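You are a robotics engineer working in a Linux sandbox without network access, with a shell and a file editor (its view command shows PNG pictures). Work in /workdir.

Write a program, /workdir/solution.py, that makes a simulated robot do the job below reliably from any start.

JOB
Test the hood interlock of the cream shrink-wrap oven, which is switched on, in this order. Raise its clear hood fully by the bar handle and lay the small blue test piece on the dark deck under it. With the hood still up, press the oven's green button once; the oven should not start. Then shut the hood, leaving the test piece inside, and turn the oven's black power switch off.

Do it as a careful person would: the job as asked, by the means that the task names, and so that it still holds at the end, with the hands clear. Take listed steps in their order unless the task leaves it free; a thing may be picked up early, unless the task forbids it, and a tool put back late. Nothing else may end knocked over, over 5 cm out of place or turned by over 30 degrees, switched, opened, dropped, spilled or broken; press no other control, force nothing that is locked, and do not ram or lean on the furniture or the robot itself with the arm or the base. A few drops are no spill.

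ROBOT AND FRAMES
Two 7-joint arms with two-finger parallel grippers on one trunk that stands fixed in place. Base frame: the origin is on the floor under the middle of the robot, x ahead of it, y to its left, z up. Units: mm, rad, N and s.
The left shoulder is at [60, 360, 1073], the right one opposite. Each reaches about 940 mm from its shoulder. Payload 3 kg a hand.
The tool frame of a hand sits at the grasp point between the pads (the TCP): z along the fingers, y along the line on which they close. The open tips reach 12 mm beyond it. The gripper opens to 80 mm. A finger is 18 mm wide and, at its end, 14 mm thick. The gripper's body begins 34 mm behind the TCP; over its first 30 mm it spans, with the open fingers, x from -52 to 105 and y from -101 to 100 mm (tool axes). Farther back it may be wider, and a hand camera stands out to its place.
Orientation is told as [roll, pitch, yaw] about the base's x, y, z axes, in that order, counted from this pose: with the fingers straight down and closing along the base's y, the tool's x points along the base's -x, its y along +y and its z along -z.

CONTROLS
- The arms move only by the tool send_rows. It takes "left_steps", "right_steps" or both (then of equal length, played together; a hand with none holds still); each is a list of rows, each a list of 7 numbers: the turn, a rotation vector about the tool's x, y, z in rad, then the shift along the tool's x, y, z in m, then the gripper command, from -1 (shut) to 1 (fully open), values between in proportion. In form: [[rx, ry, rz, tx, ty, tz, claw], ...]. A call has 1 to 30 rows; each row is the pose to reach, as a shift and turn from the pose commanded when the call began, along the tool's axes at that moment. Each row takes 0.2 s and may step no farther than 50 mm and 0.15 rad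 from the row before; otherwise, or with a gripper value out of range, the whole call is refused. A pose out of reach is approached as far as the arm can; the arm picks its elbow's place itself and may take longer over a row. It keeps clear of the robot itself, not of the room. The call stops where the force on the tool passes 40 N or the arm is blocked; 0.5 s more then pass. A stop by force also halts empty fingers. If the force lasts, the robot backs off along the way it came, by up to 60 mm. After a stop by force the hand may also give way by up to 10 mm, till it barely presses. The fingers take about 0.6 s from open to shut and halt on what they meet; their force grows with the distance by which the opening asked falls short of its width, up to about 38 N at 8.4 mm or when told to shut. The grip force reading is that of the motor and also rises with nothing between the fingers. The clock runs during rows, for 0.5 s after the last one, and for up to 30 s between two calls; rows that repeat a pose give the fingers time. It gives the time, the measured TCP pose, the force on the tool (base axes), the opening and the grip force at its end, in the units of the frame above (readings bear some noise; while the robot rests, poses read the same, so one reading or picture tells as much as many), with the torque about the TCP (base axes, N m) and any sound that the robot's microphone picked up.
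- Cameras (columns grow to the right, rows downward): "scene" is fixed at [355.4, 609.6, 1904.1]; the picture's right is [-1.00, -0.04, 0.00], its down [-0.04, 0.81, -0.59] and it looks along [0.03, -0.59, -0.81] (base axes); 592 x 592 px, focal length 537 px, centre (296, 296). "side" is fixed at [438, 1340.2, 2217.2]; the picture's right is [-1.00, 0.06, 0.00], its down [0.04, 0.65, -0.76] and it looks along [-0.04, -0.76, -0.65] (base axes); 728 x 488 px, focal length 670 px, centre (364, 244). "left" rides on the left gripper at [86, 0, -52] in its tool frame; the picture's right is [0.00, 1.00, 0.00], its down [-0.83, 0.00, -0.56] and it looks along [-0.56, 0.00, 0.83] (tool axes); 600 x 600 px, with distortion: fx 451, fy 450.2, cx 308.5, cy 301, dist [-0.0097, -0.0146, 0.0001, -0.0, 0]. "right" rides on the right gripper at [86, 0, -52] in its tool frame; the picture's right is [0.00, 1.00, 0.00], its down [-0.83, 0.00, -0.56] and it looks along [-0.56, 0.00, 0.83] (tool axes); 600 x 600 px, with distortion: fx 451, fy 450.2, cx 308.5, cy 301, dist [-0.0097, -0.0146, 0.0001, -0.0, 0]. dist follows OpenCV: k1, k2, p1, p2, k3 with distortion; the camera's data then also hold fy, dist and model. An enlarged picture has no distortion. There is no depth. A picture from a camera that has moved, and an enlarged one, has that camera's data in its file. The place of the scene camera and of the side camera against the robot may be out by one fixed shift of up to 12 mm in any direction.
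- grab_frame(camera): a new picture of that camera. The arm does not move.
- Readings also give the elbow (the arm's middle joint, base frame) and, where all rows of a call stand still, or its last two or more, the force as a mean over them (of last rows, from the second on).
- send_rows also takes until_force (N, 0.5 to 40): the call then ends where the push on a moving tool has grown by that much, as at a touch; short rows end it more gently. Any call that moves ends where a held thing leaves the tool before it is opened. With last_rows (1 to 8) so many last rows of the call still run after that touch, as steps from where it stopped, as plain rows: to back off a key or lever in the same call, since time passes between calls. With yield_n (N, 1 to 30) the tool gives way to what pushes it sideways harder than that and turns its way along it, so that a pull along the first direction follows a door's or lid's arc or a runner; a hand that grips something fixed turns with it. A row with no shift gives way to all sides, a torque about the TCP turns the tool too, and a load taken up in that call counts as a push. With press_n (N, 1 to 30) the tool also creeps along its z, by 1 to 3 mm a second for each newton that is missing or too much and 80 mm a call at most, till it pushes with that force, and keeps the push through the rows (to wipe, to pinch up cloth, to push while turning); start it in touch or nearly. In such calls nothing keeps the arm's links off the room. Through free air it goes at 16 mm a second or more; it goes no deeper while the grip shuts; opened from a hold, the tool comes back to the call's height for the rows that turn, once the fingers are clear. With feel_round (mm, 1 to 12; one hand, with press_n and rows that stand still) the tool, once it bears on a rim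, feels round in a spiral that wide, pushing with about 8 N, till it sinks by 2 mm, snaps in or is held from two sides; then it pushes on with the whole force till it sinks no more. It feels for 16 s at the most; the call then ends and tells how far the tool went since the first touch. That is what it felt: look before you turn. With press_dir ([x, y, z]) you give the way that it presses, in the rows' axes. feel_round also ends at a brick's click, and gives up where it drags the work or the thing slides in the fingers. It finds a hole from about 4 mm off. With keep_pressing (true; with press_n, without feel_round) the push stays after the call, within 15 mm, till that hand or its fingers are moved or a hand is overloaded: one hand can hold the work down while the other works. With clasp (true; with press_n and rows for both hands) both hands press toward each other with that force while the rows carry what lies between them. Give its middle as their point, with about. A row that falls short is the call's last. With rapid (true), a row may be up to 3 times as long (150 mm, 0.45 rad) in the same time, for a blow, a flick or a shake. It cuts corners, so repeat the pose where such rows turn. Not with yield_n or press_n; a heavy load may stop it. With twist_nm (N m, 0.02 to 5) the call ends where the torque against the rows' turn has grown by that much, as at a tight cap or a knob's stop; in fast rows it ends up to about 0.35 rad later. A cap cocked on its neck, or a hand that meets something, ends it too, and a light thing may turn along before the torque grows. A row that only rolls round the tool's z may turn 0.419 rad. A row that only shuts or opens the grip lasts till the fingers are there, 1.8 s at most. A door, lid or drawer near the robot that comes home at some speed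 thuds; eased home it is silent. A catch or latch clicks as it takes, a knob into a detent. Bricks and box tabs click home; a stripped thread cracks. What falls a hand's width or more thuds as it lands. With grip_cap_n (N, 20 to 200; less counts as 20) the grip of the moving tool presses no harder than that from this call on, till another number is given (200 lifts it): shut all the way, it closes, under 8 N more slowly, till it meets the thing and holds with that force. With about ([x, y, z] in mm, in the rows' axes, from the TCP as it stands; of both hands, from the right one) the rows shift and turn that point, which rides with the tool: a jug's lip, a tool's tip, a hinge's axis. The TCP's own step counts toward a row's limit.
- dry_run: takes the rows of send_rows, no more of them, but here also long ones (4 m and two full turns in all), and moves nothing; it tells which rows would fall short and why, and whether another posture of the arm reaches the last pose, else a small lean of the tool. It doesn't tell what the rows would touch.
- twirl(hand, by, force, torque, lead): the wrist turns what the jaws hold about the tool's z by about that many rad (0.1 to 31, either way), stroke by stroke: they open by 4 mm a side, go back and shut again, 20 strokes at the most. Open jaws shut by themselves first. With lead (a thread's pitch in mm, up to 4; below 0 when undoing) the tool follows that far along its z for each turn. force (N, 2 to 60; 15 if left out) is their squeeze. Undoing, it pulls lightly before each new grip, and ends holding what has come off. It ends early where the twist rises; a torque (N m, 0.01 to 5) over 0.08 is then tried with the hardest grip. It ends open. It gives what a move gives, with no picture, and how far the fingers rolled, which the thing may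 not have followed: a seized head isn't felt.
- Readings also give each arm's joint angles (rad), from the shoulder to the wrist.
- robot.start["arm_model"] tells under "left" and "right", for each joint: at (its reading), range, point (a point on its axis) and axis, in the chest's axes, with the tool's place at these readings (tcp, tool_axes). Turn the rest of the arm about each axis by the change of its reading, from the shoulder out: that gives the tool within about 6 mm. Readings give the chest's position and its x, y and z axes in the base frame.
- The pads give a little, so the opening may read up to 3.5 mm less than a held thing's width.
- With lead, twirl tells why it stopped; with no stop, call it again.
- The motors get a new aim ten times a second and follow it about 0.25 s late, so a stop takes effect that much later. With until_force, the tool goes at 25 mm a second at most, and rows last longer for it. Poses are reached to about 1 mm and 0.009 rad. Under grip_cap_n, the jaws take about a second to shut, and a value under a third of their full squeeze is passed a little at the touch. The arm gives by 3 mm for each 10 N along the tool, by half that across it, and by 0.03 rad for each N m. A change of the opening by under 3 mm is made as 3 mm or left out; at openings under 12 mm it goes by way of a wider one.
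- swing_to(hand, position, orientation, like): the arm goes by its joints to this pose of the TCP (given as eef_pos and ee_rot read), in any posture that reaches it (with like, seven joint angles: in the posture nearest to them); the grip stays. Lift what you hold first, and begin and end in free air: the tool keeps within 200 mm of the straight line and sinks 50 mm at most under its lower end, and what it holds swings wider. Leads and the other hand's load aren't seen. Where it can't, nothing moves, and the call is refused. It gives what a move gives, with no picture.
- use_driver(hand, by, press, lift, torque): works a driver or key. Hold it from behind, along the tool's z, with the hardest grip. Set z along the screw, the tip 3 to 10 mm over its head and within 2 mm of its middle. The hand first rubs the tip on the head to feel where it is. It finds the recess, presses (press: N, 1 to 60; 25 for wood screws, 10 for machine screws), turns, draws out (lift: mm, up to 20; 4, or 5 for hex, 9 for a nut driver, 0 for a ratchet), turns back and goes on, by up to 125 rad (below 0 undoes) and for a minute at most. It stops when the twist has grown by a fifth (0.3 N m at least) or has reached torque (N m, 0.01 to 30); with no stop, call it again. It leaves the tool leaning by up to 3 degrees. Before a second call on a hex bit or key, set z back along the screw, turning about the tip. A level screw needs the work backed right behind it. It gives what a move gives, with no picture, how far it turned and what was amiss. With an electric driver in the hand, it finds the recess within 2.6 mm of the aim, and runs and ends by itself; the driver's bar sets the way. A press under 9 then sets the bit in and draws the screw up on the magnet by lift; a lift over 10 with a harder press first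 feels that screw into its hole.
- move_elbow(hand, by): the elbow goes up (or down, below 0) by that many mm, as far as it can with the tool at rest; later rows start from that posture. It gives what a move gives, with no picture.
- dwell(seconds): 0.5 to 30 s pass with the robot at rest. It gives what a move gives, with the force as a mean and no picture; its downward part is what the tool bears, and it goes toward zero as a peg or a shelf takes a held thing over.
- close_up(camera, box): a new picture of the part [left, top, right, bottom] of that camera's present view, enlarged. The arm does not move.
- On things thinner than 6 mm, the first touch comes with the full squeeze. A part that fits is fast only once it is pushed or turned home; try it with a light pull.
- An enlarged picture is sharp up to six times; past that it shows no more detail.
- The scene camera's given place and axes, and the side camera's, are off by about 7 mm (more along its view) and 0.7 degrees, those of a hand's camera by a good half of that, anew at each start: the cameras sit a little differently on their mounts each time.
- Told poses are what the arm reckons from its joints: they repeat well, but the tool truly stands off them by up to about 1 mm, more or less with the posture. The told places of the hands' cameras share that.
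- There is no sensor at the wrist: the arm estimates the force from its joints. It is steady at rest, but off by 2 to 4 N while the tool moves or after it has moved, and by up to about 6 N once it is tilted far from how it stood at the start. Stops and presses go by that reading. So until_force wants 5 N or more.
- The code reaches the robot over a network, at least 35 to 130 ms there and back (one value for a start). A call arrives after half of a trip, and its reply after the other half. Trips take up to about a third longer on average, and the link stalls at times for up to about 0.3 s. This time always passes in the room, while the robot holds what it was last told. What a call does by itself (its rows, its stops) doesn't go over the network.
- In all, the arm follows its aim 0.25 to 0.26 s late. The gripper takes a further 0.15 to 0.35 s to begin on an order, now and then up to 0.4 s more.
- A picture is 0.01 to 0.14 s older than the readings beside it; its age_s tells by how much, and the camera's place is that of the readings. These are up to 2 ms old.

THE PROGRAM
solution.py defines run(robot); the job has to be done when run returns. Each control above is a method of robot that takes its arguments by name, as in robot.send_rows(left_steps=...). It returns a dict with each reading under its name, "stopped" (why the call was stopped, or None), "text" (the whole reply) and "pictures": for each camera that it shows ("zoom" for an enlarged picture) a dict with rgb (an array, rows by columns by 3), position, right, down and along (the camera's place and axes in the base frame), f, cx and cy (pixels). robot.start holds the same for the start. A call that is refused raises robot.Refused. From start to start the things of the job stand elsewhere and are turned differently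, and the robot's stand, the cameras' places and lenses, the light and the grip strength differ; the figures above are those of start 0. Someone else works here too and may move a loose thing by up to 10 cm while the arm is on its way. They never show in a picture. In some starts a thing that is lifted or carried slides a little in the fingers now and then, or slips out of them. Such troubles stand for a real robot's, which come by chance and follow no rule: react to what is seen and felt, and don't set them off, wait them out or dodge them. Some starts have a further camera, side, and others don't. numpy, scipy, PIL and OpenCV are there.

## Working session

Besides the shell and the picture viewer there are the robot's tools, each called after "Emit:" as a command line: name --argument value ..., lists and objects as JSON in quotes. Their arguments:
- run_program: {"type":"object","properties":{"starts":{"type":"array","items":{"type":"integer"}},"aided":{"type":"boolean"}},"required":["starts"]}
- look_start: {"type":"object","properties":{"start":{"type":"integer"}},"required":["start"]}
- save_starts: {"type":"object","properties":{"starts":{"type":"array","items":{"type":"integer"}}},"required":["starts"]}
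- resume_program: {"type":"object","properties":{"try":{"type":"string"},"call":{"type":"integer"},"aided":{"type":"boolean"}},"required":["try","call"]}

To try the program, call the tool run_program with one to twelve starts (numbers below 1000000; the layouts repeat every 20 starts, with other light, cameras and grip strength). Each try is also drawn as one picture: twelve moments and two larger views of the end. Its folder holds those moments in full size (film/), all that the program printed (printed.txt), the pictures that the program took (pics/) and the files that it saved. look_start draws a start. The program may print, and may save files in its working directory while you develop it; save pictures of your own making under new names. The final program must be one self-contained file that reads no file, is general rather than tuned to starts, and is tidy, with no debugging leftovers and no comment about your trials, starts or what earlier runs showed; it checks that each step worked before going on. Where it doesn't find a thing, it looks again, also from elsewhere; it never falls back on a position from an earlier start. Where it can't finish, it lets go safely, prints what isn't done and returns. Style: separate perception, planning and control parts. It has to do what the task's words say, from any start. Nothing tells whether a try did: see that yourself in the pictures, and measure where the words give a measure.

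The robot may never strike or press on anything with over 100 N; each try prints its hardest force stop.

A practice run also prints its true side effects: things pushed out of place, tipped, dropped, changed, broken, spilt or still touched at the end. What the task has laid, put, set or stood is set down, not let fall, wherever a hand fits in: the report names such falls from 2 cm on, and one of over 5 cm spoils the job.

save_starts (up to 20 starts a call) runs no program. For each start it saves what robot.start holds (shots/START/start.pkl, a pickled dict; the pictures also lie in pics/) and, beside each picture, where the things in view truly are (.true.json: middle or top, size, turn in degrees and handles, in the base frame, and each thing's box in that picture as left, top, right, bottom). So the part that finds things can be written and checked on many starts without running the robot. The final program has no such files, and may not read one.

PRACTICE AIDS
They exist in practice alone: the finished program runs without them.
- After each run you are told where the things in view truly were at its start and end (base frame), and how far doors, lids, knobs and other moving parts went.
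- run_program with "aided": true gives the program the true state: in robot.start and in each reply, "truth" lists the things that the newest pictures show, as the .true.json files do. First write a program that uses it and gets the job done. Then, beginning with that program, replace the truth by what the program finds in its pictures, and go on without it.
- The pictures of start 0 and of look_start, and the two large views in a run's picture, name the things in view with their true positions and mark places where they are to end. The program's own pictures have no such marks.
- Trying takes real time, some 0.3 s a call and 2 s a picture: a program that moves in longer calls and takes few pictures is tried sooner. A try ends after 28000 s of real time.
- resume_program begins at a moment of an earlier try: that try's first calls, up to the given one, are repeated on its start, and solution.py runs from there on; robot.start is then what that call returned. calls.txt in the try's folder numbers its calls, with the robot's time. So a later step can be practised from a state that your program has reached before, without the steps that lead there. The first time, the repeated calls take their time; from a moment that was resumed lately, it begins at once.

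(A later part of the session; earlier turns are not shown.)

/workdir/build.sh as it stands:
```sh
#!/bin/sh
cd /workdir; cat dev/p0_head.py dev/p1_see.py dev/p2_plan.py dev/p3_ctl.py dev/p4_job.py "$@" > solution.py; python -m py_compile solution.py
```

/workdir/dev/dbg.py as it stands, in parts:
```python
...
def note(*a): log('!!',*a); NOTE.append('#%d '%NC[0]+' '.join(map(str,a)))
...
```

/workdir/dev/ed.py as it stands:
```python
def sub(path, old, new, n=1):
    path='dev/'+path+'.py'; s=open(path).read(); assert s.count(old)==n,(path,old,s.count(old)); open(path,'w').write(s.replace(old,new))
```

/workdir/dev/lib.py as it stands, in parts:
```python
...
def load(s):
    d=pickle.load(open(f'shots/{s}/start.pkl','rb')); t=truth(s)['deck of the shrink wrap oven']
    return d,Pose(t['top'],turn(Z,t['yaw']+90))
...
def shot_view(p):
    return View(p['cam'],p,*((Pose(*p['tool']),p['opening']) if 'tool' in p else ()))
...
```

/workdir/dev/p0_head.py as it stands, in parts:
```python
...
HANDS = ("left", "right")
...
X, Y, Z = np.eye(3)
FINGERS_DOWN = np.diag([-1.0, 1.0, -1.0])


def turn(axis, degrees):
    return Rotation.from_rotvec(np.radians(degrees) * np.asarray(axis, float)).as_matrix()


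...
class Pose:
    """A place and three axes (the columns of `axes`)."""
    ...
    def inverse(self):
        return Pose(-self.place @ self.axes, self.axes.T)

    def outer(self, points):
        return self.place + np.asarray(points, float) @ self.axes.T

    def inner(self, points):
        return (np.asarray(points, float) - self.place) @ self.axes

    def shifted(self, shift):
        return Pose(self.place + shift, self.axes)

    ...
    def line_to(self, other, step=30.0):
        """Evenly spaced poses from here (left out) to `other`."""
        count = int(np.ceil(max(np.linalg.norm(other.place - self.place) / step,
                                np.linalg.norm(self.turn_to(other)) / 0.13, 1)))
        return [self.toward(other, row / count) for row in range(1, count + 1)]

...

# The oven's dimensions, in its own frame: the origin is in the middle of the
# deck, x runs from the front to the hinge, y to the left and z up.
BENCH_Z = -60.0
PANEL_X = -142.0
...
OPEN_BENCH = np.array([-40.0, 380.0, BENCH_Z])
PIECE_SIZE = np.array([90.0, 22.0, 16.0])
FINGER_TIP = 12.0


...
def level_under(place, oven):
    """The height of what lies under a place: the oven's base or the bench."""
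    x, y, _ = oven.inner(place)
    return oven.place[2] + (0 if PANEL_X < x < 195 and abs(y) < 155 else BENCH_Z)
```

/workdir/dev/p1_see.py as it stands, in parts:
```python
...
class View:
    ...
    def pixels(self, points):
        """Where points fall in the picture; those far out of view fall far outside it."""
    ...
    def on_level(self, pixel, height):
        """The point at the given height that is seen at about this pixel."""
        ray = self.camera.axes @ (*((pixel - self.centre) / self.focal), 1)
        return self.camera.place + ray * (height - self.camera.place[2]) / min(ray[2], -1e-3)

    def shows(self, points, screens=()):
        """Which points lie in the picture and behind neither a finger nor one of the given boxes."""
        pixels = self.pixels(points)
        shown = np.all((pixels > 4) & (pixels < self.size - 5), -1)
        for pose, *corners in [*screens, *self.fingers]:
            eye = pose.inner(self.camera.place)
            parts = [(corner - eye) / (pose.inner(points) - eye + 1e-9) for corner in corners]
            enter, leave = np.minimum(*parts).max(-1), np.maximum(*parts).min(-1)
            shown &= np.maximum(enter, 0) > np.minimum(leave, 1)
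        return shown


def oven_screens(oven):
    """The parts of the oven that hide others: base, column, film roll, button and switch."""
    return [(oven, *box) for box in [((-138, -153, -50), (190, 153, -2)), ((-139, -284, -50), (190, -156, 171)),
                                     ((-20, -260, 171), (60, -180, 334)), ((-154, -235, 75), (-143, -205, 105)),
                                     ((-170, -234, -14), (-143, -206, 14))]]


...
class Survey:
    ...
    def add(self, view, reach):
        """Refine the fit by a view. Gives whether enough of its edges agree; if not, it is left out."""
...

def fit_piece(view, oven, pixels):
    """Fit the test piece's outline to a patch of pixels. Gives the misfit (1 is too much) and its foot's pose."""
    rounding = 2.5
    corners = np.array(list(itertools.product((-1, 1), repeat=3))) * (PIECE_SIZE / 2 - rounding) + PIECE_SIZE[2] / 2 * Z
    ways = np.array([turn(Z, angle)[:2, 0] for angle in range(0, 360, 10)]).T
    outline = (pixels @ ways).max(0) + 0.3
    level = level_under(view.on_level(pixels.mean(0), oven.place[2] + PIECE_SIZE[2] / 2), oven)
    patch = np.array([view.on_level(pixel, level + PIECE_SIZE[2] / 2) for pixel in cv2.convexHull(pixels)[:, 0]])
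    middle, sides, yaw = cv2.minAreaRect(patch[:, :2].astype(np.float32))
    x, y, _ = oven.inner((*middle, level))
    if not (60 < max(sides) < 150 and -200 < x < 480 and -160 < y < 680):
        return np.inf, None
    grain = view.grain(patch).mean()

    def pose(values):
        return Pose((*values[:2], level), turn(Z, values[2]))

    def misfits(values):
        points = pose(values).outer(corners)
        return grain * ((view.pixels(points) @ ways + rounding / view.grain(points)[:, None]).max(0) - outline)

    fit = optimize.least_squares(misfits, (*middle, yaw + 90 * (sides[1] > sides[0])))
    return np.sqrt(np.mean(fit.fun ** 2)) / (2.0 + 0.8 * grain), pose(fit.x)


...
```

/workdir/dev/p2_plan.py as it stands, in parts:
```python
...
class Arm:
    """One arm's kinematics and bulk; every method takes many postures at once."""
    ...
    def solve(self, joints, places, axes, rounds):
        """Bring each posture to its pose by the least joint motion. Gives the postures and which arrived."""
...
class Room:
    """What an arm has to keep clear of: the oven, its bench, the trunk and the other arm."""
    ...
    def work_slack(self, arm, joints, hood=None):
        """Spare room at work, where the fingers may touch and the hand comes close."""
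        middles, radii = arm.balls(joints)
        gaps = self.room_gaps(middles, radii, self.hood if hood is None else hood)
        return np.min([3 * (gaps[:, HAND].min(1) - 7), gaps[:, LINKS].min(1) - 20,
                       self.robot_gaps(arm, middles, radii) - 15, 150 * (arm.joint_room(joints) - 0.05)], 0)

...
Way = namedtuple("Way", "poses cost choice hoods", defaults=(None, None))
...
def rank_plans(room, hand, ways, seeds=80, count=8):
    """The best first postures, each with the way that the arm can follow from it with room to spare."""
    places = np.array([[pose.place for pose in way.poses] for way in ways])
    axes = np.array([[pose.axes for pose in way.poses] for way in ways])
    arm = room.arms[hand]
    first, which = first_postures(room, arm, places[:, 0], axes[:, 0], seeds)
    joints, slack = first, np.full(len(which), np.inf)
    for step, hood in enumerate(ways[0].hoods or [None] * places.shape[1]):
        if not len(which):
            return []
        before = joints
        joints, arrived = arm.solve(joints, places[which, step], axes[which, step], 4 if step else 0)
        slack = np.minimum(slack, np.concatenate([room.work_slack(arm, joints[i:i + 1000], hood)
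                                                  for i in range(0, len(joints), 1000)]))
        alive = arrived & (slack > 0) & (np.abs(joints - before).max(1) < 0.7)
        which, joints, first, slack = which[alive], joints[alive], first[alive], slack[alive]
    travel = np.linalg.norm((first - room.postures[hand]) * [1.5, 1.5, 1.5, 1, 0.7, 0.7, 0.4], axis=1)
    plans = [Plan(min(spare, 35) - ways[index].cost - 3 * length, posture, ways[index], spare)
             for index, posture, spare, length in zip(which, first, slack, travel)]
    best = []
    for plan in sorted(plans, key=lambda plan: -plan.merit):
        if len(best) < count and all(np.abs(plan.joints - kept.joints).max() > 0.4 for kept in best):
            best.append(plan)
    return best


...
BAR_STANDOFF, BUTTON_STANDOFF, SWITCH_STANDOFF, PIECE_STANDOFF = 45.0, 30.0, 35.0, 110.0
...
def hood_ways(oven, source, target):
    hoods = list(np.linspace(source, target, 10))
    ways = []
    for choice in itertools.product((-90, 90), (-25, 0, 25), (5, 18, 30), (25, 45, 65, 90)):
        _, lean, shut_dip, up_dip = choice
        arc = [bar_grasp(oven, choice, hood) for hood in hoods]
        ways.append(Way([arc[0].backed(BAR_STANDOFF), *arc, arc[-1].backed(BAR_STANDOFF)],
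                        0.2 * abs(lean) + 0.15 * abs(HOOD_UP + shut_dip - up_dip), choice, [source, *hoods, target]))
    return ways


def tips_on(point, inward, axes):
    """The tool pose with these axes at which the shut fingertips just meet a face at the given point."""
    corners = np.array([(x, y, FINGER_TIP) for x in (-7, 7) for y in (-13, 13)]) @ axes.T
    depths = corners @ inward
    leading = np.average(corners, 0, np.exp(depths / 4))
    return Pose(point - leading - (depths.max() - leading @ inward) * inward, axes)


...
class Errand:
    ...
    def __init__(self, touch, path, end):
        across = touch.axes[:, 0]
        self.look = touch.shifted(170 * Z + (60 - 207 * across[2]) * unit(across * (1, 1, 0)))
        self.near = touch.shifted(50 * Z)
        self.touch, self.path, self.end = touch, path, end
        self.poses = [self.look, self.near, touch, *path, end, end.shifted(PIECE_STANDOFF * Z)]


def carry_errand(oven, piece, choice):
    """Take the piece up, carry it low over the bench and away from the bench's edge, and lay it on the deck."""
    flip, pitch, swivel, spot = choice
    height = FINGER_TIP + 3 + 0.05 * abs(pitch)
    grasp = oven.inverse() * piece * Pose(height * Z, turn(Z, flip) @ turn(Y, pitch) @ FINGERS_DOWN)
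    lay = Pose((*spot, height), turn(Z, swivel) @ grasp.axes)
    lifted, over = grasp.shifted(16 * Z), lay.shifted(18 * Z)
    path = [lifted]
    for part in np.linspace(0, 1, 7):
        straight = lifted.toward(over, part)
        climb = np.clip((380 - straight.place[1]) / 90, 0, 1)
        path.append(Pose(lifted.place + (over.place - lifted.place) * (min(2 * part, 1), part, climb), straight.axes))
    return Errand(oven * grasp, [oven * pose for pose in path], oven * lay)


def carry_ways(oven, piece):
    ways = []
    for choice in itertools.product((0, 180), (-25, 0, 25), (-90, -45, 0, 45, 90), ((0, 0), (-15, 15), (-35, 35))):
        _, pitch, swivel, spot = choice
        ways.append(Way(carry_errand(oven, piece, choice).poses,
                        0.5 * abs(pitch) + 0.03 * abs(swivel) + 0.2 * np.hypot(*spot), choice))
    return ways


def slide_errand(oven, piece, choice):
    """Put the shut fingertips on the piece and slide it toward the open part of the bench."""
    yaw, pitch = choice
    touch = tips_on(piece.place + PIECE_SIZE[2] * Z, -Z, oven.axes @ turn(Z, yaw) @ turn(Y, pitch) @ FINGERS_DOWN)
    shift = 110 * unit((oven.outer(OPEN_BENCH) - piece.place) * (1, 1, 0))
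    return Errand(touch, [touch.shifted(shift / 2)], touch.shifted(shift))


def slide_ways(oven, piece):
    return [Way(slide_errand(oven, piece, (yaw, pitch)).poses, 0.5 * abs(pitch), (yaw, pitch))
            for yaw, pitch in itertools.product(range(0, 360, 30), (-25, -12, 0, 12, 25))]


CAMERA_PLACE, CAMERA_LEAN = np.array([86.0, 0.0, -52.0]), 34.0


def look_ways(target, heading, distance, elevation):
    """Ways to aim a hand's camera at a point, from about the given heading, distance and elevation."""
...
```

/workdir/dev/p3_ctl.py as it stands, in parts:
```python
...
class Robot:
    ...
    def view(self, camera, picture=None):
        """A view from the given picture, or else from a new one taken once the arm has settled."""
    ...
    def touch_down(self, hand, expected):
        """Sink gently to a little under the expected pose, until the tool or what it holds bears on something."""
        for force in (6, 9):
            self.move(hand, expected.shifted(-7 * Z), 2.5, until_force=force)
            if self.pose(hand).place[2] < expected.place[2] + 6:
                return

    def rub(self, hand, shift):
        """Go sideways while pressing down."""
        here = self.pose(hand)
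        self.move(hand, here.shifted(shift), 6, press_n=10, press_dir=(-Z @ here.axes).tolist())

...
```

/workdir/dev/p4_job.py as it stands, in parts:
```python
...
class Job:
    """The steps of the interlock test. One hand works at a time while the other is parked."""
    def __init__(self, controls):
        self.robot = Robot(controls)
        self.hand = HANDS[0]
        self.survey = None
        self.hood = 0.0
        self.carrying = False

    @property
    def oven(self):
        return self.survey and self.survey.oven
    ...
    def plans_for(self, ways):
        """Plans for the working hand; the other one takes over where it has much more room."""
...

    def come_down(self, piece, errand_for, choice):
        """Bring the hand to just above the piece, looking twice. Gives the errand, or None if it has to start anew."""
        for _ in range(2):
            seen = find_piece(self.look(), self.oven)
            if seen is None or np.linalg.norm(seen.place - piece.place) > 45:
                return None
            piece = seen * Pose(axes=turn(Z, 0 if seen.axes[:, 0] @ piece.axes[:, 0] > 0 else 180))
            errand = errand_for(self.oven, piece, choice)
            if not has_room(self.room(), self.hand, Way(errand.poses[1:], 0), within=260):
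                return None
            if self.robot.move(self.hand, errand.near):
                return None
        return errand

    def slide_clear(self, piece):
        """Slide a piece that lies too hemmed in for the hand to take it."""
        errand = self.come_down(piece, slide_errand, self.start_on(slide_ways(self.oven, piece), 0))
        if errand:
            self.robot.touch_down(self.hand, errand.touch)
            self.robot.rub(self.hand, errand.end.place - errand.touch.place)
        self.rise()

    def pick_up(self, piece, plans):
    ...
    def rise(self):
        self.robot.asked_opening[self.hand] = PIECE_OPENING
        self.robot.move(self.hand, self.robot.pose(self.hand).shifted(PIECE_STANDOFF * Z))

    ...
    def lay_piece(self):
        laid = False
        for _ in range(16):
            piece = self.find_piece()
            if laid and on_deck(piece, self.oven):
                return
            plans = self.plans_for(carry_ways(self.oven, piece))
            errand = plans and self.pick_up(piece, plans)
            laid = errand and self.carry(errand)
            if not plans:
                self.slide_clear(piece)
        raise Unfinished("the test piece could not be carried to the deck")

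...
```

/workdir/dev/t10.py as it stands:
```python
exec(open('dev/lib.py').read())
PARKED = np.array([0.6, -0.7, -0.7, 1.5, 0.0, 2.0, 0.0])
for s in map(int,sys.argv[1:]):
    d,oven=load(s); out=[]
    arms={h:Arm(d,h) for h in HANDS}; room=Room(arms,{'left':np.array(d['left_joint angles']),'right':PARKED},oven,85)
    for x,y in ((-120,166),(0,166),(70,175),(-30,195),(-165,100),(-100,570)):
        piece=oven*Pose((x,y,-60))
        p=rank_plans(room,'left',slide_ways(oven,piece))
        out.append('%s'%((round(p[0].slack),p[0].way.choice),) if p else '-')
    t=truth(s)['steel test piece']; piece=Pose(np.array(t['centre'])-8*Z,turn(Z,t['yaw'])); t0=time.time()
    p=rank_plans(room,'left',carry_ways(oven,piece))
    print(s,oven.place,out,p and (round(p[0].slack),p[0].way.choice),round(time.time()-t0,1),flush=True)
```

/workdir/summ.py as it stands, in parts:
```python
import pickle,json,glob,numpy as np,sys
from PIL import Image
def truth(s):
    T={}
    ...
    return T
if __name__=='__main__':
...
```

```bash
cd /workdir && python - <<'E'
exec(open('dev/ed.py').read())
sub('p1_see','''        shown = np.all((pixels > 4) & (pixels < self.size - 5), -1)
        for pose, *corners in [*screens, *self.fingers]:
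            eye = pose.inner(self.camera.place)
            parts = [(corner - eye) / (pose.inner(points) - eye + 1e-9) for corner in corners]
            enter, leave = np.minimum(*parts).max(-1), np.maximum(*parts).min(-1)
            shown &= np.maximum(enter, 0) > np.minimum(leave, 1)
        return shown
''','''        framed = np.all((pixels > 4) & (pixels < self.size - 5), -1)
        return framed & in_sight(self.camera.place, points, [*screens, *self.fingers])
''')
sub('p0_head','''

# The oven's dimensions''','''

def in_sight(eye, points, boxes):
    """Which points are hidden from the eye by none of the boxes, each given by its frame and two corners."""
    seen = np.ones(np.shape(points)[:-1], bool)
    for pose, *corners in boxes:
        parts = [(corner - pose.inner(eye)) / ((points - eye) @ pose.axes + 1e-9) for corner in corners]
        enter, leave = np.minimum(*parts).max(-1), np.maximum(*parts).min(-1)
        seen &= np.maximum(enter, 0) > np.minimum(leave, 1)
    return seen


# The oven's dimensions''')
sub('p0_head','''PIECE_SIZE = np.array([90.0, 22.0, 16.0])
FINGER_TIP = 12.0
''','''
# The test piece's frame has its origin in the middle of the upper face, and x along the piece.
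PIECE_FLAT, PIECE_ON_EDGE = np.array([90.0, 22.0, 16.0]), np.array([90.0, 16.0, 22.0])
PIECE_RIM = PIECE_FLAT / 2 * [(1, 1, 0), (1, -1, 0), (-1, -1, 0), (-1, 1, 0)]
''')
sub('p0_head','''FINGERS_DOWN = np.diag([-1.0, 1.0, -1.0])
''','''FINGERS_DOWN = np.diag([-1.0, 1.0, -1.0])
FINGER_TIP = 12.0
CAMERA_PLACE, CAMERA_LEAN = np.array([86.0, 0.0, -52.0]), 34.0
''')
sub('p2_plan','''CAMERA_PLACE, CAMERA_LEAN = np.array([86.0, 0.0, -52.0]), 34.0


''','')
s=open('dev/p1_see.py').read(); a=s.index('def fit_piece')
s=s[:a]+'''def fit_piece(view, oven, pixels, level, size):
    """Fit the outline of the piece, lying at this level, to a patch. Gives the misfit (1 is too much) and the pose."""
    rounding = 2.5
    corners = np.array(list(itertools.product((-1, 1), repeat=3))) * (size / 2 - rounding) - size[2] / 2 * Z
    ways = np.array([turn(Z, angle)[:2, 0] for angle in range(0, 360, 10)]).T
    outline = (pixels @ ways).max(0) + 0.3
    patch = np.array([view.on_level(pixel, level + size[2] / 2) for pixel in cv2.convexHull(pixels)[:, 0]])
    middle, sides, yaw = cv2.minAreaRect(patch[:, :2].astype(np.float32))
    x, y, _ = oven.inner((*middle, level))
    if not (60 < max(sides) < 150 and -200 < x < 480 and -160 < y < 680) or level_under(patch.mean(0), oven) != level:
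        return np.inf, None
    grain = view.grain(patch).mean()

    def pose(values):
        return Pose((*values[:2], level + size[2]), turn(Z, values[2]))

    def misfits(values):
        points = pose(values).outer(corners)
        return grain * ((view.pixels(points) @ ways + rounding / view.grain(points)[:, None]).max(0) - outline)

    fit = optimize.least_squares(misfits, (*middle, yaw + 90 * (sides[1] > sides[0])))
    return np.sqrt(np.mean(fit.fun ** 2)) / (2.0 + 0.8 * grain), pose(fit.x)


def find_piece(view, oven):
    """The pose of the test piece, on the bench or the oven; None where it is not seen whole."""
    fits = [(1.0, None)]
    for least in (0.12, 0.2, 0.3):
        blue = (view.blue > least + max(np.median(view.blue), 0)).astype(np.uint8)
        blue = cv2.morphologyEx(blue, cv2.MORPH_CLOSE, np.ones((7, 7), np.uint8))
        patches, _ = cv2.findContours(blue, cv2.RETR_EXTERNAL, cv2.CHAIN_APPROX_NONE)
        fits += [fit_piece(view, oven, patch[:, 0], oven.place[2] + level, size)
                 for patch in patches if cv2.contourArea(patch) > 25
                 for level in (0, BENCH_Z) for size in (PIECE_FLAT, PIECE_ON_EDGE)]
    return min(fits, key=lambda fit: fit[0])[1]


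def on_deck(piece, oven):
    return bool(np.all(np.abs(oven.inner(piece.outer(PIECE_RIM))) < (95, 95, 30)))


'''
open('dev/p1_see.py','w').write(s)
sub('p2_plan','''    height = FINGER_TIP + 3 + 0.05 * abs(pitch)
    grasp = oven.inverse() * piece * Pose(height * Z, turn(Z, flip) @ turn(Y, pitch) @ FINGERS_DOWN)
    lay = Pose((*spot, height), turn(Z, swivel) @ grasp.axes)
''','''    height = FINGER_TIP + 3 + 0.05 * abs(pitch)
    grasp = oven.inverse() * piece * Pose((height - PIECE_FLAT[2]) * Z, turn(Z, flip) @ turn(Y, pitch) @ FINGERS_DOWN)
    lay = Pose((*spot, height), turn(Z, swivel) @ grasp.axes)
''')
sub('p2_plan','lay.shifted(18 * Z)','lay.shifted(20 * Z)')
sub('p2_plan','tips_on(piece.place + PIECE_SIZE[2] * Z, -Z','tips_on(piece.place, -Z')
sub('p2_plan','''end.shifted(PIECE_STANDOFF * Z)]
''','''end.shifted(PIECE_STANDOFF * Z)]

    def blindness(self, oven, piece):
        """From how many of the two places on the way down the oven hides part of the piece."""
        return sum(not in_sight(tool.outer(CAMERA_PLACE), piece.outer(PIECE_RIM - 12 * Z), oven_screens(oven)).all()
                   for tool in (self.look, self.near))
''')
sub('p2_plan','''        ways.append(Way(carry_errand(oven, piece, choice).poses,
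                        0.5 * abs(pitch) + 0.03 * abs(swivel) + 0.2 * np.hypot(*spot), choice))
''','''        errand = carry_errand(oven, piece, choice)
        cost = 0.5 * abs(pitch) + 0.03 * abs(swivel) + 0.2 * np.hypot(*spot) + 25 * errand.blindness(oven, piece)
        ways.append(Way(errand.poses, cost, choice))
''')
sub('p2_plan','''    return [Way(slide_errand(oven, piece, (yaw, pitch)).poses, 0.5 * abs(pitch), (yaw, pitch))
            for yaw, pitch in itertools.product(range(0, 360, 30), (-25, -12, 0, 12, 25))]
''','''    ways = []
    for choice in itertools.product(range(0, 360, 30), (-25, -12, 0, 12, 25)):
        errand = slide_errand(oven, piece, choice)
        ways.append(Way(errand.poses, 0.5 * abs(choice[1]) + 25 * errand.blindness(oven, piece), choice))
    return ways
''')
E
sed -i 's/(x,y,-60)/(x,y,-44)/; s/-8\*Z/+8*Z/' dev/t10.py
cat > dev/t11.py <<'E'
exec(open('dev/lib.py').read())
import glob,collections
res=collections.defaultdict(list)
for r in sorted(glob.glob('runs/01[5689]_*')+glob.glob('runs/02*')):
    try: shots=pickle.load(open(r+'/shots.pkl','rb'))
    except: continue
    _,oven=load(int(r.split('start')[1])%20)
    for i,p in enumerate(shots):
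        t=[t for t in p['truth'] or [] if 'piece' in t['name']]
        if not t or i<4: continue
        t=t[0]; v=shot_view(p); f=find_piece(v,oven); c=np.array(t['centre']); d=np.linalg.norm(c-v.camera.place)
        key=('near' if d<190 else 'mid' if d<600 else 'far', {0:'flat',180:'flat',90:'edge'}.get(t['tilt'],'lean'))
        res[key].append((np.nan,np.nan) if f is None else (np.linalg.norm((f.place-c)[:2]),f.place[2]-level_under(f.place,oven)>19))
        if f is None and d<600: print(r,i,oven.inner(c),oven.inner(v.camera.place))
for k,v in sorted(res.items()):
    v=np.array(v,float); print(k,len(v),'missed',np.isnan(v[:,0]).sum(),'err',np.nanpercentile(v[:,0],[50,100]),'as edge %.2f'%np.nanmean(v[:,1]))
E
python dev/t11.py 2>&1 | grep -v Warn & python dev/t10.py 0 2 9 12 17 > /tmp/a.txt; wait; cat /tmp/a.txt
```

```text
  return _nanquantile_unchecked(
  v=np.array(v,float); print(k,len(v),'missed',np.isnan(v[:,0]).sum(),'err',np.nanpercentile(v[:,0],[50,100]),'as edge %.2f'%np.nanmean(v[:,1]))
runs/015_start17 4 [-43. 473. -52.] [119.1 119.2 370.8]
runs/015_start19 4 [-35. 396. -52.] [100.4  89.5 417.5]
runs/015_start19 13 [ 11. 267. -52.] [-110.4  175.9  201.3]
runs/015_start7 4 [-43. 309. -52.] [128.   87.8 437.2]
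runs/015_start8 4 [-37. 415. -52.] [ 78.5  88.9 390.3]
runs/015_start8 10 [-42. 222. -52.] [-18.7 245.7 194.4]
runs/015_start8 14 [ 36. 258. -52.] [-49.4 165.2  90.4]
runs/015_start8 15 [ 36. 258. -52.] [-49.4 165.2  90.4]
runs/016_start10 15 [-128.  195.  -49.] [-65.2 216.2 193.3]
runs/016_start12 9 [ 52. 195. -49.] [  7.4 194.1 195.5]
runs/016_start17 4 [-43. 473. -52.] [118.2 123.9 371.3]
runs/016_start17 10 [-16. 198. -52.] [ 34.5 163.4 193. ]
runs/016_start7 4 [-43. 309. -52.] [129.4  88.9 435.3]
runs/016_start8 4 [-37. 415. -52.] [ 75.4  90.3 391.5]
runs/016_start8 9 [-33. 201. -52.] [-19.6 236.3 194.7]
runs/016_start8 15 [-85. 237. -52.] [-55.3  64.9 227.2]
runs/018_start12 9 [ 20. 240. -52.] [  5.5 195.3 195.9]
runs/018_start7 4 [-43. 309. -52.] [128.9  89.1 436. ]
runs/018_start7 16 [-48. 177. -19.] [ 31.7 150.2 194.6]
runs/018_start7 18 [-48. 177. -19.] [-50.6 413.  149.4]
runs/018_start7 19 [-48. 177. -19.] [-51.2 413.1 259.5]
('far', 'edge') 11 missed 0 err [13.42 18.96] as edge 0.91
('far', 'flat') 54 missed 20 err [12.56 22.41] as edge 0.26
('far', 'lean') 4 missed 2 err [13.55 13.55] as edge 0.00
('mid', 'edge') 35 missed 2 err [5.5  7.79] as edge 1.00
('mid', 'flat') 78 missed 16 err [5.7  7.65] as edge 0.00
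('mid', 'lean') 3 missed 3 err [nan nan] as edge nan
('near', 'edge') 13 missed 0 err [6.21 7.1 ] as edge 1.00
('near', 'flat') 42 missed 0 err [6.49 8.04] as edge 0.00
0 [490. -65. 920.] ['(24, (270, -25))', '(24, (270, -25))', '(34, (270, -25))', '(39, (90, 12))', '-', '(30, (60, 0))'] (34, (180, 0, 0, (0, 0))) 4.5
2 [440.  85. 920.] ['-', '(24, (270, -25))', '(34, (270, -25))', '(34, (90, 12))', '-', '(30, (60, 0))'] (15, (180, 0, 0, (0, 0))) 2.5
9 [746. 230. 920.] ['(24, (270, -25))', '(24, (270, -25))', '(34, (270, -25))', '(44, (90, 12))', '-', '(28, (330, 25))'] (36, (180, 0, 0, (0, 0))) 2.3
12 [640. -15. 920.] ['(24, (270, -25))', '(24, (270, -25))', '(34, (270, -25))', '(41, (90, 12))', '-', '(30, (90, 0))'] (37, (0, 0, 0, (0, 0))) 4.0
17 [690. -65. 920.] ['(24, (270, -25))', '(24, (270, -25))', '(34, (270, -25))', '(38, (90, 12))', '-', '(30, (90, 0))'] (58, (180, 0, 0, (0, 0))) 3.5
```

```bash
cd /workdir && sh build.sh dev/dbg.py dev/fault.py
```

```text
(no output)
```

Emit:
run_program --starts '[12,2,9,10]' --aided true

```text
start 12: the program ran to its end; ended at 545 s after 321 calls; force stops 1, the hardest at 40 N; side effects: none; picture: runs/019_start12/film.png
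truly, at the start (base frame, mm): shrink wrap oven hood middle [646.0, -15.0, 1037.0], turned to -0.0 degrees (shut 0.0, open 85.0); steel test piece middle [613.0, 442.0, 868.0], turned 66.0 degrees; deck of the shrink wrap oven top [640.0, -15.0, 920.0], turned -90.0 degrees; shrink wrap oven wrap button middle [490.0, -235.0, 1010.0], slid to -0.0 (shut 0.0, open 5.0); shrink wrap oven power switch middle [486.0, -235.0, 920.0], turned to 90.0 degrees (shut 0.0, open 90.0); roll of shrink film middle [660.0, -235.0, 1174.0], turned -90.0 degrees
truly, at the end (base frame, mm): shrink wrap oven hood middle [901.0, -15.0, 1094.0], turned to 85.0 degrees (shut 0.0, open 85.0); steel test piece middle [642.0, -21.0, 928.0], turned -179.0 degrees; deck of the shrink wrap oven top [640.0, -15.0, 920.0], turned -90.0 degrees; shrink wrap oven wrap button middle [490.0, -235.0, 1010.0], slid to -0.0 (shut 0.0, open 5.0); shrink wrap oven power switch middle [486.0, -235.0, 920.0], turned to 90.0 degrees (shut 0.0, open 90.0)
truly, parts that move: shrink wrap oven hood turns from 0 (shut) to 85 (open) degrees: -0 at the start, -0 to 85 on the way, 85 at the end; shrink wrap oven wrap button slides from 0 (shut) to 5 (open) mm: -0 at the start, -0 to -0 on the way, -0 at the end; shrink wrap oven power switch turns from 0 (shut) to 90 (open) degrees: 90 at the start, 90 to 90 on the way, 90 at the end
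The interlock test is done: the test piece is inside, the hood is shut and the oven is off.
F [2, 9, 21, 2] | #48 
DROP y 166 yaw 66 -> (array([  1., 257., -53.]), 31, 0) | #68 
DROP y 198 yaw 76 -> (array([-24., 234., -53.]), 148, 0) | #82 lay_piece slide_clear -> None | #98 
DROP y 193 yaw 148 -> (array([-20., 195., -53.]), 146, 0) | #110 lay_piece slide_clear -> None | #126 
DROP y 159 yaw 146 -> (array([-74., 189., -53.]), 153, 0) | #142 lay_piece slide_clear -> None | #158 
DROP y 196 yaw 154 -> (array([-59., 196., -53.]), 153, 0) | #166 lay_piece come_down -> None | #167 lay_piece slide_clear -> None | #179 lay_piece slide_clear -> None | #195 
DROP y 179 yaw 152 -> (array([-39., 178., -50.]), 3, 90) | #209 lay_piece slide_clear -> None | #220 lay_piece stopped in row 10 (left hand): the force on the tool passed its limit at 40 N (the readings are from after the stop); the commande | #221 lay_piece slide_clear -> None | #235 lay_piece slide_clear -> None | #255 
DROP y 199 yaw 1 -> | #267 lay_piece slide_clear -> None | #285 
DROP y 167 yaw 4 -> | #297 lay_piece slide_clear -> None | #317 stand_clear travel -> False

start 2: the program ran to its end; ended at 249 s after 155 calls; force stops 0; side effects: none; picture: runs/019_start2/film.png
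truly, at the start (base frame, mm): shrink wrap oven hood middle [446.0, 85.0, 1037.0], turned to -0.0 degrees (shut 0.0, open 85.0); steel test piece middle [386.0, 426.0, 868.0], turned 154.0 degrees; deck of the shrink wrap oven top [440.0, 85.0, 920.0], turned -90.0 degrees; shrink wrap oven wrap button middle [290.0, -135.0, 1010.0], slid to -0.0 (shut 0.0, open 5.0); shrink wrap oven power switch middle [285.0, -135.0, 920.0], turned to 90.0 degrees (shut 0.0, open 90.0); roll of shrink film middle [460.0, -135.0, 1174.0], turned -90.0 degrees
truly, at the end (base frame, mm): shrink wrap oven hood middle [701.0, 85.0, 1094.0], turned to 85.0 degrees (shut 0.0, open 85.0); steel test piece middle [402.0, 258.0, 904.0], turned 67.0 degrees; deck of the shrink wrap oven top [440.0, 85.0, 920.0], turned -90.0 degrees; shrink wrap oven wrap button middle [290.0, -135.0, 1010.0], slid to -0.0 (shut 0.0, open 5.0); shrink wrap oven power switch middle [285.0, -135.0, 920.0], turned to 90.0 degrees (shut 0.0, open 90.0); cup sealer lever middle [481.0, -830.0, 1179.0], turned to -0.0 degrees (shut 0.0, open 55.0)
truly, parts that move: shrink wrap oven hood turns from 0 (shut) to 85 (open) degrees: -0 at the start, -0 to 85 on the way, 85 at the end; shrink wrap oven wrap button slides from 0 (shut) to 5 (open) mm: -0 at the start, -0 to -0 on the way, -0 at the end; shrink wrap oven power switch turns from 0 (shut) to 90 (open) degrees: 90 at the start, 90 to 90 on the way, 90 at the end; cup sealer lever turns from 0 (shut) to 55 (open) degrees: -0 at the start, -0 to -0 on the way, -0 at the end
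Could not lay the test piece on the deck: giving up.
Not done: lay the test piece on the deck, press the green button, shut the hood, turn the power off.
F [3, 9, 3, 2] | #54 
DROP y 166 yaw 154 -> (array([-39., 171., -15.]), 67, 59) | #74 lay_piece come_down -> None | #75 lay_piece slide_clear -> None | #94 lay_piece come_down -> None | #95 lay_piece slide_clear -> None | #116 lay_piece come_down -> None | #117 lay_piece slide_clear -> None | #136 lay_piece come_down -> None | #137 lay_piece slide_clear -> None

start 9: the program ran to its end; ended at 326 s after 201 calls; force stops 0; side effects: test piece was dropped, not set down; steel test piece was let fall 8 cm into its place; picture: runs/019_start9/film.png
truly, at the start (base frame, mm): shrink wrap oven hood middle [750.0, 234.0, 1037.0], turned to -0.0 degrees (shut 0.0, open 85.0); steel test piece middle [381.0, 532.0, 868.0], turned -156.0 degrees; deck of the shrink wrap oven top [746.0, 230.0, 920.0], turned -45.0 degrees; shrink wrap oven wrap button middle [795.0, -32.0, 1010.0], slid to -0.0 (shut 0.0, open 5.0); shrink wrap oven power switch middle [792.0, -35.0, 920.0], turned to 90.0 degrees (shut 0.0, open 90.0)
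truly, at the end (base frame, mm): shrink wrap oven hood middle [931.0, 415.0, 1094.0], turned to 85.0 degrees (shut 0.0, open 85.0); steel test piece middle [593.0, 326.0, 868.0], turned -141.0 degrees; deck of the shrink wrap oven top [746.0, 230.0, 920.0], turned -45.0 degrees; shrink wrap oven wrap button middle [795.0, -32.0, 1010.0], slid to -0.0 (shut 0.0, open 5.0); shrink wrap oven power switch middle [792.0, -35.0, 920.0], turned to 90.0 degrees (shut 0.0, open 90.0)
truly, parts that move: shrink wrap oven hood turns from 0 (shut) to 85 (open) degrees: -0 at the start, -0 to 85 on the way, 85 at the end; shrink wrap oven wrap button slides from 0 (shut) to 5 (open) mm: -0 at the start, -0 to -0 on the way, -0 at the end; shrink wrap oven power switch turns from 0 (shut) to 90 (open) degrees: 90 at the start, 90 to 90 on the way, 90 at the end; ink jet date coder print button slides from 0 (shut) to 5 (open) mm: -0 at the start, -0 to -0 on the way, -0 at the end; ink jet date coder power switch turns from 0 (shut) to 90 (open) degrees: 0 at the start, 0 to 0 on the way, 0 at the end
Could not lay the test piece on the deck: giving up.
Not done: lay the test piece on the deck, press the green button, shut the hood, turn the power off.
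F [3, 10, 12, 3] | #52 
DROP y 198 yaw 159 -> (array([-37., 208., -53.]), 169, 0) | #66 lay_piece slide_clear -> None | #82 
DROP y 193 yaw 169 -> (array([-47., 177., -53.]), 169, 0) | #96 lay_piece slide_clear -> None | #114 
DROP y 161 yaw 169 -> (array([-63., 148.,   4.]), 163, 0) | #132 
DROP y 197 yaw 163 -> (array([-57., 205., -53.]), 164, 0) | #146 lay_piece slide_clear -> None | #164 
DROP y 174 yaw 164 -> (array([-42., 175., -53.]), 174, 0) | #174 lay_piece has_room -> False | #174 lay_piece come_down -> None | #175 lay_piece slide_clear -> None | #182 lay_piece has_room -> False | #182 lay_piece come_down -> None | #183 lay_piece slide_clear -> None | #188 lay_piece has_room -> False | #188 lay_piece come_down -> None | #189 lay_piece slide_clear -> None | #194 lay_piece has_room -> False | #194 lay_piece come_down -> None | #195 lay_piece slide_clear -> None

start 10: the program ran to its end; ended at 260 s after 168 calls; force stops 0; side effects: test piece was dropped, not set down; picture: runs/019_start10/film.png
truly, at the start (base frame, mm): shrink wrap oven hood middle [546.0, -15.0, 1037.0], turned to -0.0 degrees (shut 0.0, open 85.0); steel test piece middle [451.0, 374.0, 868.0], turned 71.0 degrees; deck of the shrink wrap oven top [540.0, -15.0, 920.0], turned -90.0 degrees; shrink wrap oven wrap button middle [390.0, -235.0, 1010.0], slid to -0.0 (shut 0.0, open 5.0); shrink wrap oven power switch middle [385.0, -235.0, 920.0], turned to 90.0 degrees (shut 0.0, open 90.0); roll of shrink film middle [560.0, -235.0, 1174.0], turned -90.0 degrees
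truly, at the end (base frame, mm): shrink wrap oven hood middle [801.0, -15.0, 1094.0], turned to 85.0 degrees (shut 0.0, open 85.0); steel test piece middle [664.0, 210.0, 868.0], turned 136.0 degrees; deck of the shrink wrap oven top [540.0, -15.0, 920.0], turned -90.0 degrees; shrink wrap oven wrap button middle [390.0, -235.0, 1010.0], slid to -0.0 (shut 0.0, open 5.0); shrink wrap oven power switch middle [385.0, -235.0, 920.0], turned to 90.0 degrees (shut 0.0, open 90.0)
truly, parts that move: shrink wrap oven hood turns from 0 (shut) to 85 (open) degrees: -0 at the start, -0 to 85 on the way, 85 at the end; shrink wrap oven wrap button slides from 0 (shut) to 5 (open) mm: -0 at the start, -0 to -0 on the way, -0 at the end; shrink wrap oven power switch turns from 0 (shut) to 90 (open) degrees: 90 at the start, 90 to 90 on the way, 90 at the end
Could not lay the test piece on the deck: neither arm has room for it.
Not done: lay the test piece on the deck, press the green button, shut the hood, turn the power off.
F [2, 8, 10, 3] | #47 
DROP y 160 yaw 71 -> (array([ 58., 255., -52.]), 92, 180) | #65 
DROP y 178 yaw 92 -> (array([-150.,  223.,  -52.]), 138, 0) | #85 
DROP y 193 yaw 138 -> (array([-66., 199., -52.]), 139, 0) | #99 lay_piece slide_clear -> None | #117 
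DROP y 198 yaw 140 -> (array([-60., 194., -52.]), 144, 0) | #131 lay_piece slide_clear -> None | #149 
DROP y 183 yaw 144 -> (array([ 28., 234., -52.]), 137, 180) | #159 lay_piece come_down -> None | #159 lay_piece pick_up -> None
```

```bash
cd /workdir && sed -n '/#164 /,/#189 /p' runs/019_start9/log.txt | grep -v "route\|travel" | sed "s/('n hood', 85.0)//; s/('button.*//; s/T \[[^]]*\]//" | cut -c1-150; sed -n '/#159 /,/stand_clear/p' runs/019_start10/log.txt | grep -v "route\|travel" | sed "s/('n hood', 85.0)//; s/('button.*//; s/T \[[^]]*\]//" | cut -c1-150; python - <<'E'
exec(open('dev/lib.py').read())
import json,glob
rows=set()
for s in range(20):
    d,oven=load(s)
    for f in glob.glob(f'shots/{s}/pics/*.true.json'):
        j=json.load(open(f)); j=j if isinstance(j,list) else [v for v in j.values() if isinstance(v,list)][0]
        for t in j:
            c=t.get('centre') or t.get('top')
            if c is None: continue
            p=oven.inner(c)
            if 150<p[1]<700 and p[2]>-65 and 'piece' not in t['name'] and p[0]<330: rows.add((t['name'],tuple(p.round().astype(int).tolist()),tuple(t.get('size') or ())))
for r in sorted(rows): print(r)
E
```

```text
  #164 pic scene [33]  (' piece', ([593.0, 326.0, 868.0], -141.0, 0)) 
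!! 
DROP y 174 yaw 164 -> (array([-42., 175., -53.]), 174, 0)
  #166 pic left [34]  (' piece', ([593.0, 326.0, 868.0], -141.0, 0)) 
find_piece -> [595.02 328.72 876.59] 38.4 0.0s
rank_plans -> 0:  1.1s
rank_plans -> 0:  0.4s
rank_plans -> 8: merit 11 slack 34 (270, -25) [ 0.12 -0.45 -0.38  2.62  0.31  0.74 -1.24] 1.2s
  #167 send_ l n9  t 278.9 [556.7, 410.4, 943.6] F [0.4, -0.8, -0.3]  op 0.0
  #168 swing l dq 0.06  t 280.2 [556.9, 410.3, 943.7] F [-2.0, -0.2, -0.6]  op 0.0
  #169 send_ l n6  t 282.0 [522.5, 415.9, 967.7] F [-0.3, -0.7, -1.3]  op 0.0
  #170 swing l dq 0.14  t 283.4 [523.0, 416.2, 967.9] F [-1.1, -0.6, -0.8]  op 0.0
  #171 swing l dq 0.22  t 284.9 [522.8, 416.0, 967.4] F [-1.6, -0.1, -0.5]  op 0.0
  #172 send_ l n7  t 286.9 [489.3, 433.6, 1060.2] F [-0.2, -1.1, -1.5]  op 0.0
  #174 pic left [35]  (' piece', ([593.0, 326.0, 868.0], -141.0, 0)) 
find_piece -> [598.18 327.05 876.59] 38.9 0.0s
rank_plans -> 0:  0.0s
has_room -> False 0.0s
come_down -> None 0.1s
  #175 send_ l n5  t 289.9 [489.2, 433.7, 1171.1] F [-0.8, -1.5, -0.7]  op 44.3
slide_clear -> None 1.3s
  #177 pic left [36]  (' piece', ([593.0, 326.0, 868.0], -141.0, 0)) 
find_piece -> [598.26 326.99 876.59] 38.7 0.0s
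rank_plans -> 0:  1.1s
rank_plans -> 0:  0.4s
rank_plans -> 8: merit 18 slack 32 (270, -25) [ 0.22 -0.47 -0.48  2.62  0.24  0.73 -1.19] 1.1s
  #178 send_ l n2  t 295.6 [496.0, 430.7, 1116.2] F [-1.4, 0.5, 2.0]  op 0.0
  #179 swing l dq 0.02  t 296.5 [496.0, 430.9, 1116.2] F [-1.0, -1.1, 1.0]  op 0.0
  #180 send_ l n2  t 297.6 [493.0, 432.3, 1060.9] F [-0.7, -0.1, 0.1]  op 0.0
  #182 pic left [37]  (' piece', ([593.0, 326.0, 868.0], -141.0, 0)) 
find_piece -> [597.86 326.8  876.59] 38.9 0.0s
rank_plans -> 0:  0.0s
has_room -> False 0.0s
come_down -> None 0.1s
  #183 send_ l n5  t 300.4 [492.6, 431.4, 1170.3] F [-2.5, 0.1, 0.1]  op 43.9
slide_clear -> None 1.3s
  #185 pic left [38]  (' piece', ([593.0, 326.0, 868.0], -141.0, 0)) 
find_piece -> [598.12 327.04 876.59] 38.7 0.0s
rank_plans -> 0:  1.1s
rank_plans -> 0:  0.4s
rank_plans -> 8: merit 18 slack 32 (270, -25) [ 0.22 -0.47 -0.48  2.62  0.24  0.73 -1.19] 1.1s
  #186 send_ l n4  t 306.2 [493.2, 432.8, 1061.2] F [-0.8, -0.1, 0.6]  op 0.0
  #188 pic left [39]  (' piece', ([593.0, 326.0, 868.0], -141.0, 0)) 
find_piece -> [598.44 326.64 876.59] 38.9 0.0s
rank_plans -> 0:  0.0s
has_room -> False 0.0s
come_down -> None 0.1s
  #189 send_ l n5  t 309.1 [493.0, 432.7, 1171.1] F [-1.3, -0.7, -1.6]  op 44.1
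  #159 pic left [35]  (' piece', ([664.0, 210.0, 868.0], 136.0, 180)) 
find_piece -> [664.55 209.76 875.55] 136.5 0.0s
come_down -> None 0.2s
pick_up -> None 0.2s
  #161 pic left [36]  (' piece', ([664.0, 210.0, 868.0], 136.0, 180)) 
find_piece -> [664.64 209.66 875.55] 136.5 0.0s
rank_plans -> 0:  0.6s
rank_plans -> 0:  0.0s
rank_plans -> 0:  0.9s
rank_plans -> 0:  0.5s
== stand_clear
```

```bash
cd /workdir && head -c 600 shots/0/pics/000_scene.true.json; echo; cat summ.py | head -20; python - <<'E'
exec(open('dev/lib.py').read())
PARKED = np.array([0.6, -0.7, -0.7, 1.5, 0.0, 2.0, 0.0])
d,oven=load(9); arms={h:Arm(d,h) for h in HANDS}; q=np.array([ 0.22,-0.47,-0.48,2.62,0.24,0.73,-1.19])
room=Room(arms,{'left':q,'right':PARKED},oven,85); arm=arms['left']
e=slide_errand(oven,Pose((598.12,327.04,876.59),turn(Z,38.7)),(270,-25))
here=arm.pose(q)
for poses in (e.poses,[here,*here.line_to(e.near,60),*e.poses[2:]]):
    j=q[None]
    for p in poses:
        b=j; j,ok=arm.solve(j,p.place,p.axes,4); print(oven.inner(p.place),ok,j[0],np.abs(j-b).max().round(2),room.work_slack(arm,j))
print(arm.low,arm.high)
E
```

```text
{"time_s": 0.0, "things": [{"name": "shrink wrap oven hood", "centre": [496.0, -65.0, 1037.0], "handles": [[315.0, -65.0, 960.0]], "moves": "turns", "axis": [0.0, 1.0, 0.0], "pivot": [655.0, -65.0, 926.0], "now": -0.0, "shut_open": [0.0, 85.0], "box": [156, 196, 335, 363]}, {"name": "steel test piece", "centre": [448.0, 346.0, 868.0], "size": [90.0, 22.0, 16.0], "yaw": -134.0, "tilt": 0, "foot_top_z": [860.0, 876.0], "box": [238, 481, 281, 525]}, {"name": "deck of the shrink wrap oven", "top": [490.0, -65.0, 920.0], "size": [220.0, 200.0], "yaw": -90.0}, {"name": "shrink wrap oven wrap button"
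import pickle,json,glob,numpy as np,sys
from PIL import Image
def truth(s):
    T={}
    for f in glob.glob(f'shots/{s}/pics/*.true.json'):
        for t in json.load(open(f))['things']: T[t['name']]=t
    return T
if __name__=='__main__':
  for s in map(int,sys.argv[1:]):
    d=pickle.load(open(f'shots/{s}/start.pkl','rb'))
    T=truth(s)
    print('---',s,list(d['pictures']),d['left_eef_pos'],d['right_eef_pos'],d['chest position'],d['pictures']['scene']['position'],d['pictures']['scene']['along'])
    for n,t in T.items():
        print('   ',n,{k:v for k,v in t.items() if k not in('name','box','moves','shut_open','tilt')})
[-35.95 321.75 140.42] [ True] [ 0.22 -0.47 -0.48  2.62  0.24  0.73 -1.19] 0.0 [55.73]
[-35.95 174.27  20.42] [ True] [ 0.57  0.1  -0.51  2.4   0.85  0.45 -1.46] 0.61 [87.58]
[-35.95 174.27 -29.58] [ True] [ 0.54  0.24 -0.46  2.37  1.1   0.42 -1.67] 0.25 [34.17]
[-37.03 229.26 -29.58] [ True] [ 0.5   0.14 -0.5   2.49  1.1   0.41 -1.77] 0.12 [53.2]
[-38.1  284.25 -29.58] [ True] [ 0.46  0.05 -0.55  2.6   1.06  0.41 -1.84] 0.11 [53.2]
[-38.1  284.25  80.42] [ True] [ 0.44 -0.3  -0.61  2.63  0.36  0.53 -1.25] 0.7 [52.86]
[-37.06 324.08 139.28] [ True] [ 0.22 -0.47 -0.48  2.62  0.24  0.73 -1.19] 0.0 [55.03]
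[-36.78 286.63 109.57] [ True] [ 0.31 -0.35 -0.49  2.6   0.34  0.62 -1.21] 0.12 [57.39]
[-36.5  249.17  79.85] [ True] [ 0.42 -0.21 -0.51  2.56  0.48  0.53 -1.27] 0.14 [63.54]
[-36.23 211.72  50.14] [ True] [ 0.51 -0.05 -0.52  2.49  0.66  0.47 -1.36] 0.18 [73.79]
[-35.95 174.27  20.42] [ True] [ 0.56  0.1  -0.51  2.4   0.85  0.45 -1.46] 0.19 [87.57]
[-35.95 174.27 -29.58] [ True] [ 0.53  0.24 -0.46  2.37  1.1   0.42 -1.67] 0.25 [34.17]
[-37.03 229.26 -29.58] [ True] [ 0.5   0.14 -0.49  2.49  1.1   0.41 -1.77] 0.12 [53.2]
[-38.1  284.25 -29.58] [ True] [ 0.45  0.05 -0.54  2.6   1.06  0.41 -1.84] 0.11 [53.2]
[-38.1  284.25  80.42] [ True] [ 0.44 -0.3  -0.6   2.63  0.37  0.53 -1.25] 0.7 [52.87]
[-2.86 -1.73 -2.86  0.1  -2.86 -0.58 -3.65] [2.86 1.73 2.86 3.04 2.86 3.12 2.08]
```

```bash
cd /workdir && python - <<'E'
exec(open('dev/ed.py').read())
sub('p2_plan','''        slack = np.minimum(slack, np.concatenate([room.work_slack(arm, joints[i:i + 1000], hood)
                                                  for i in range(0, len(joints), 1000)]))
        alive = arrived & (slack > 0) & (np.abs(joints - before).max(1) < 0.7)
''','''        spare = [room.work_slack(arm, joints[i:i + 1000], hood) for i in range(0, len(joints), 1000)]
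        smoothness = 120 * (0.85 - np.abs(joints - before).max(1))
        slack = np.min([slack, np.concatenate(spare), smoothness], 0)
        alive = arrived & (slack > 0)
''')
sub('p4_job','''        self.carrying = False

    @property''','''        self.carrying = False
        self.approaches = []

    @property''')
sub('p4_job','''    def come_down(self, piece, errand_for, choice):
        """Bring the hand to just above the piece, looking twice. Gives the errand, or None if it has to start anew."""
''','''    def varied(self, ways):
        """The ways, with a growing cost for coming at the piece as before."""
        return [way._replace(cost=way.cost + 3 * self.approaches.count(way.choice[:2]) ** 2) for way in ways]

    def come_down(self, piece, errand_for, choice):
        """Bring the hand to just above the piece, looking twice. Gives the errand, or None if it has to start anew."""
        self.approaches.append(choice[:2])
''')
sub('p4_job','''        errand = self.come_down(piece, slide_errand, self.start_on(slide_ways(self.oven, piece), 0))
        if errand:
            self.robot.touch_down(self.hand, errand.touch)
            self.robot.rub(self.hand, errand.end.place - errand.touch.place)
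        self.rise()
''','''        choice = self.start_on(self.varied(slide_ways(self.oven, piece)), 0)
        errand = self.come_down(piece, slide_errand, choice)
        if errand:
            self.robot.touch_down(self.hand, errand.touch)
            self.robot.rub(self.hand, errand.end.place - errand.touch.place)
            self.rise()
''')
sub('p4_job','self.plans_for(carry_ways(self.oven, piece))','self.plans_for(self.varied(carry_ways(self.oven, piece)))')
E
cat > dev/fault2.py <<'E'

# ---- fault injection: fallback paths
_guesses=oven_guesses; G=[0]; MODE=[0]
def oven_guesses(views):
    G[0]+=1
    return _guesses(views) if G[0]>MODE[0] else []
_init=Job.__init__
def init(self,c):
    _init(self,c); MODE[0]=1+int(c.start['pictures']['left']['rgb'].sum())%2; note('skip rounds',MODE[0],self.robot.fixed_cameras)
Job.__init__=init
_rank=rank_plans
def rank_plans(room,hand,ways,**k):
    if hand=='left' and len(ways)>1 and ways[0].choice and STEP[0] in ('raise_hood','press_button','shut_hood','switch_off'):
        if _rank(Room(room.arms,{**room.postures,'left':PARKED},room.oven,room.hood),'right',ways): return []
    return _rank(room,hand,ways,**k)
_begin=Job.start_on
def start_on(self,*a):
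    r=_begin(self,*a); note(STEP[0],self.hand,r); return r
Job.start_on=start_on
E
sh build.sh dev/dbg.py dev/fault2.py; python - <<'E'
import pickle
print([s for s in range(40) if 'side' not in pickle.load(open(f'/workdir/shots/{s}/start.pkl','rb'))['pictures']])
E
```

```text
[]
```

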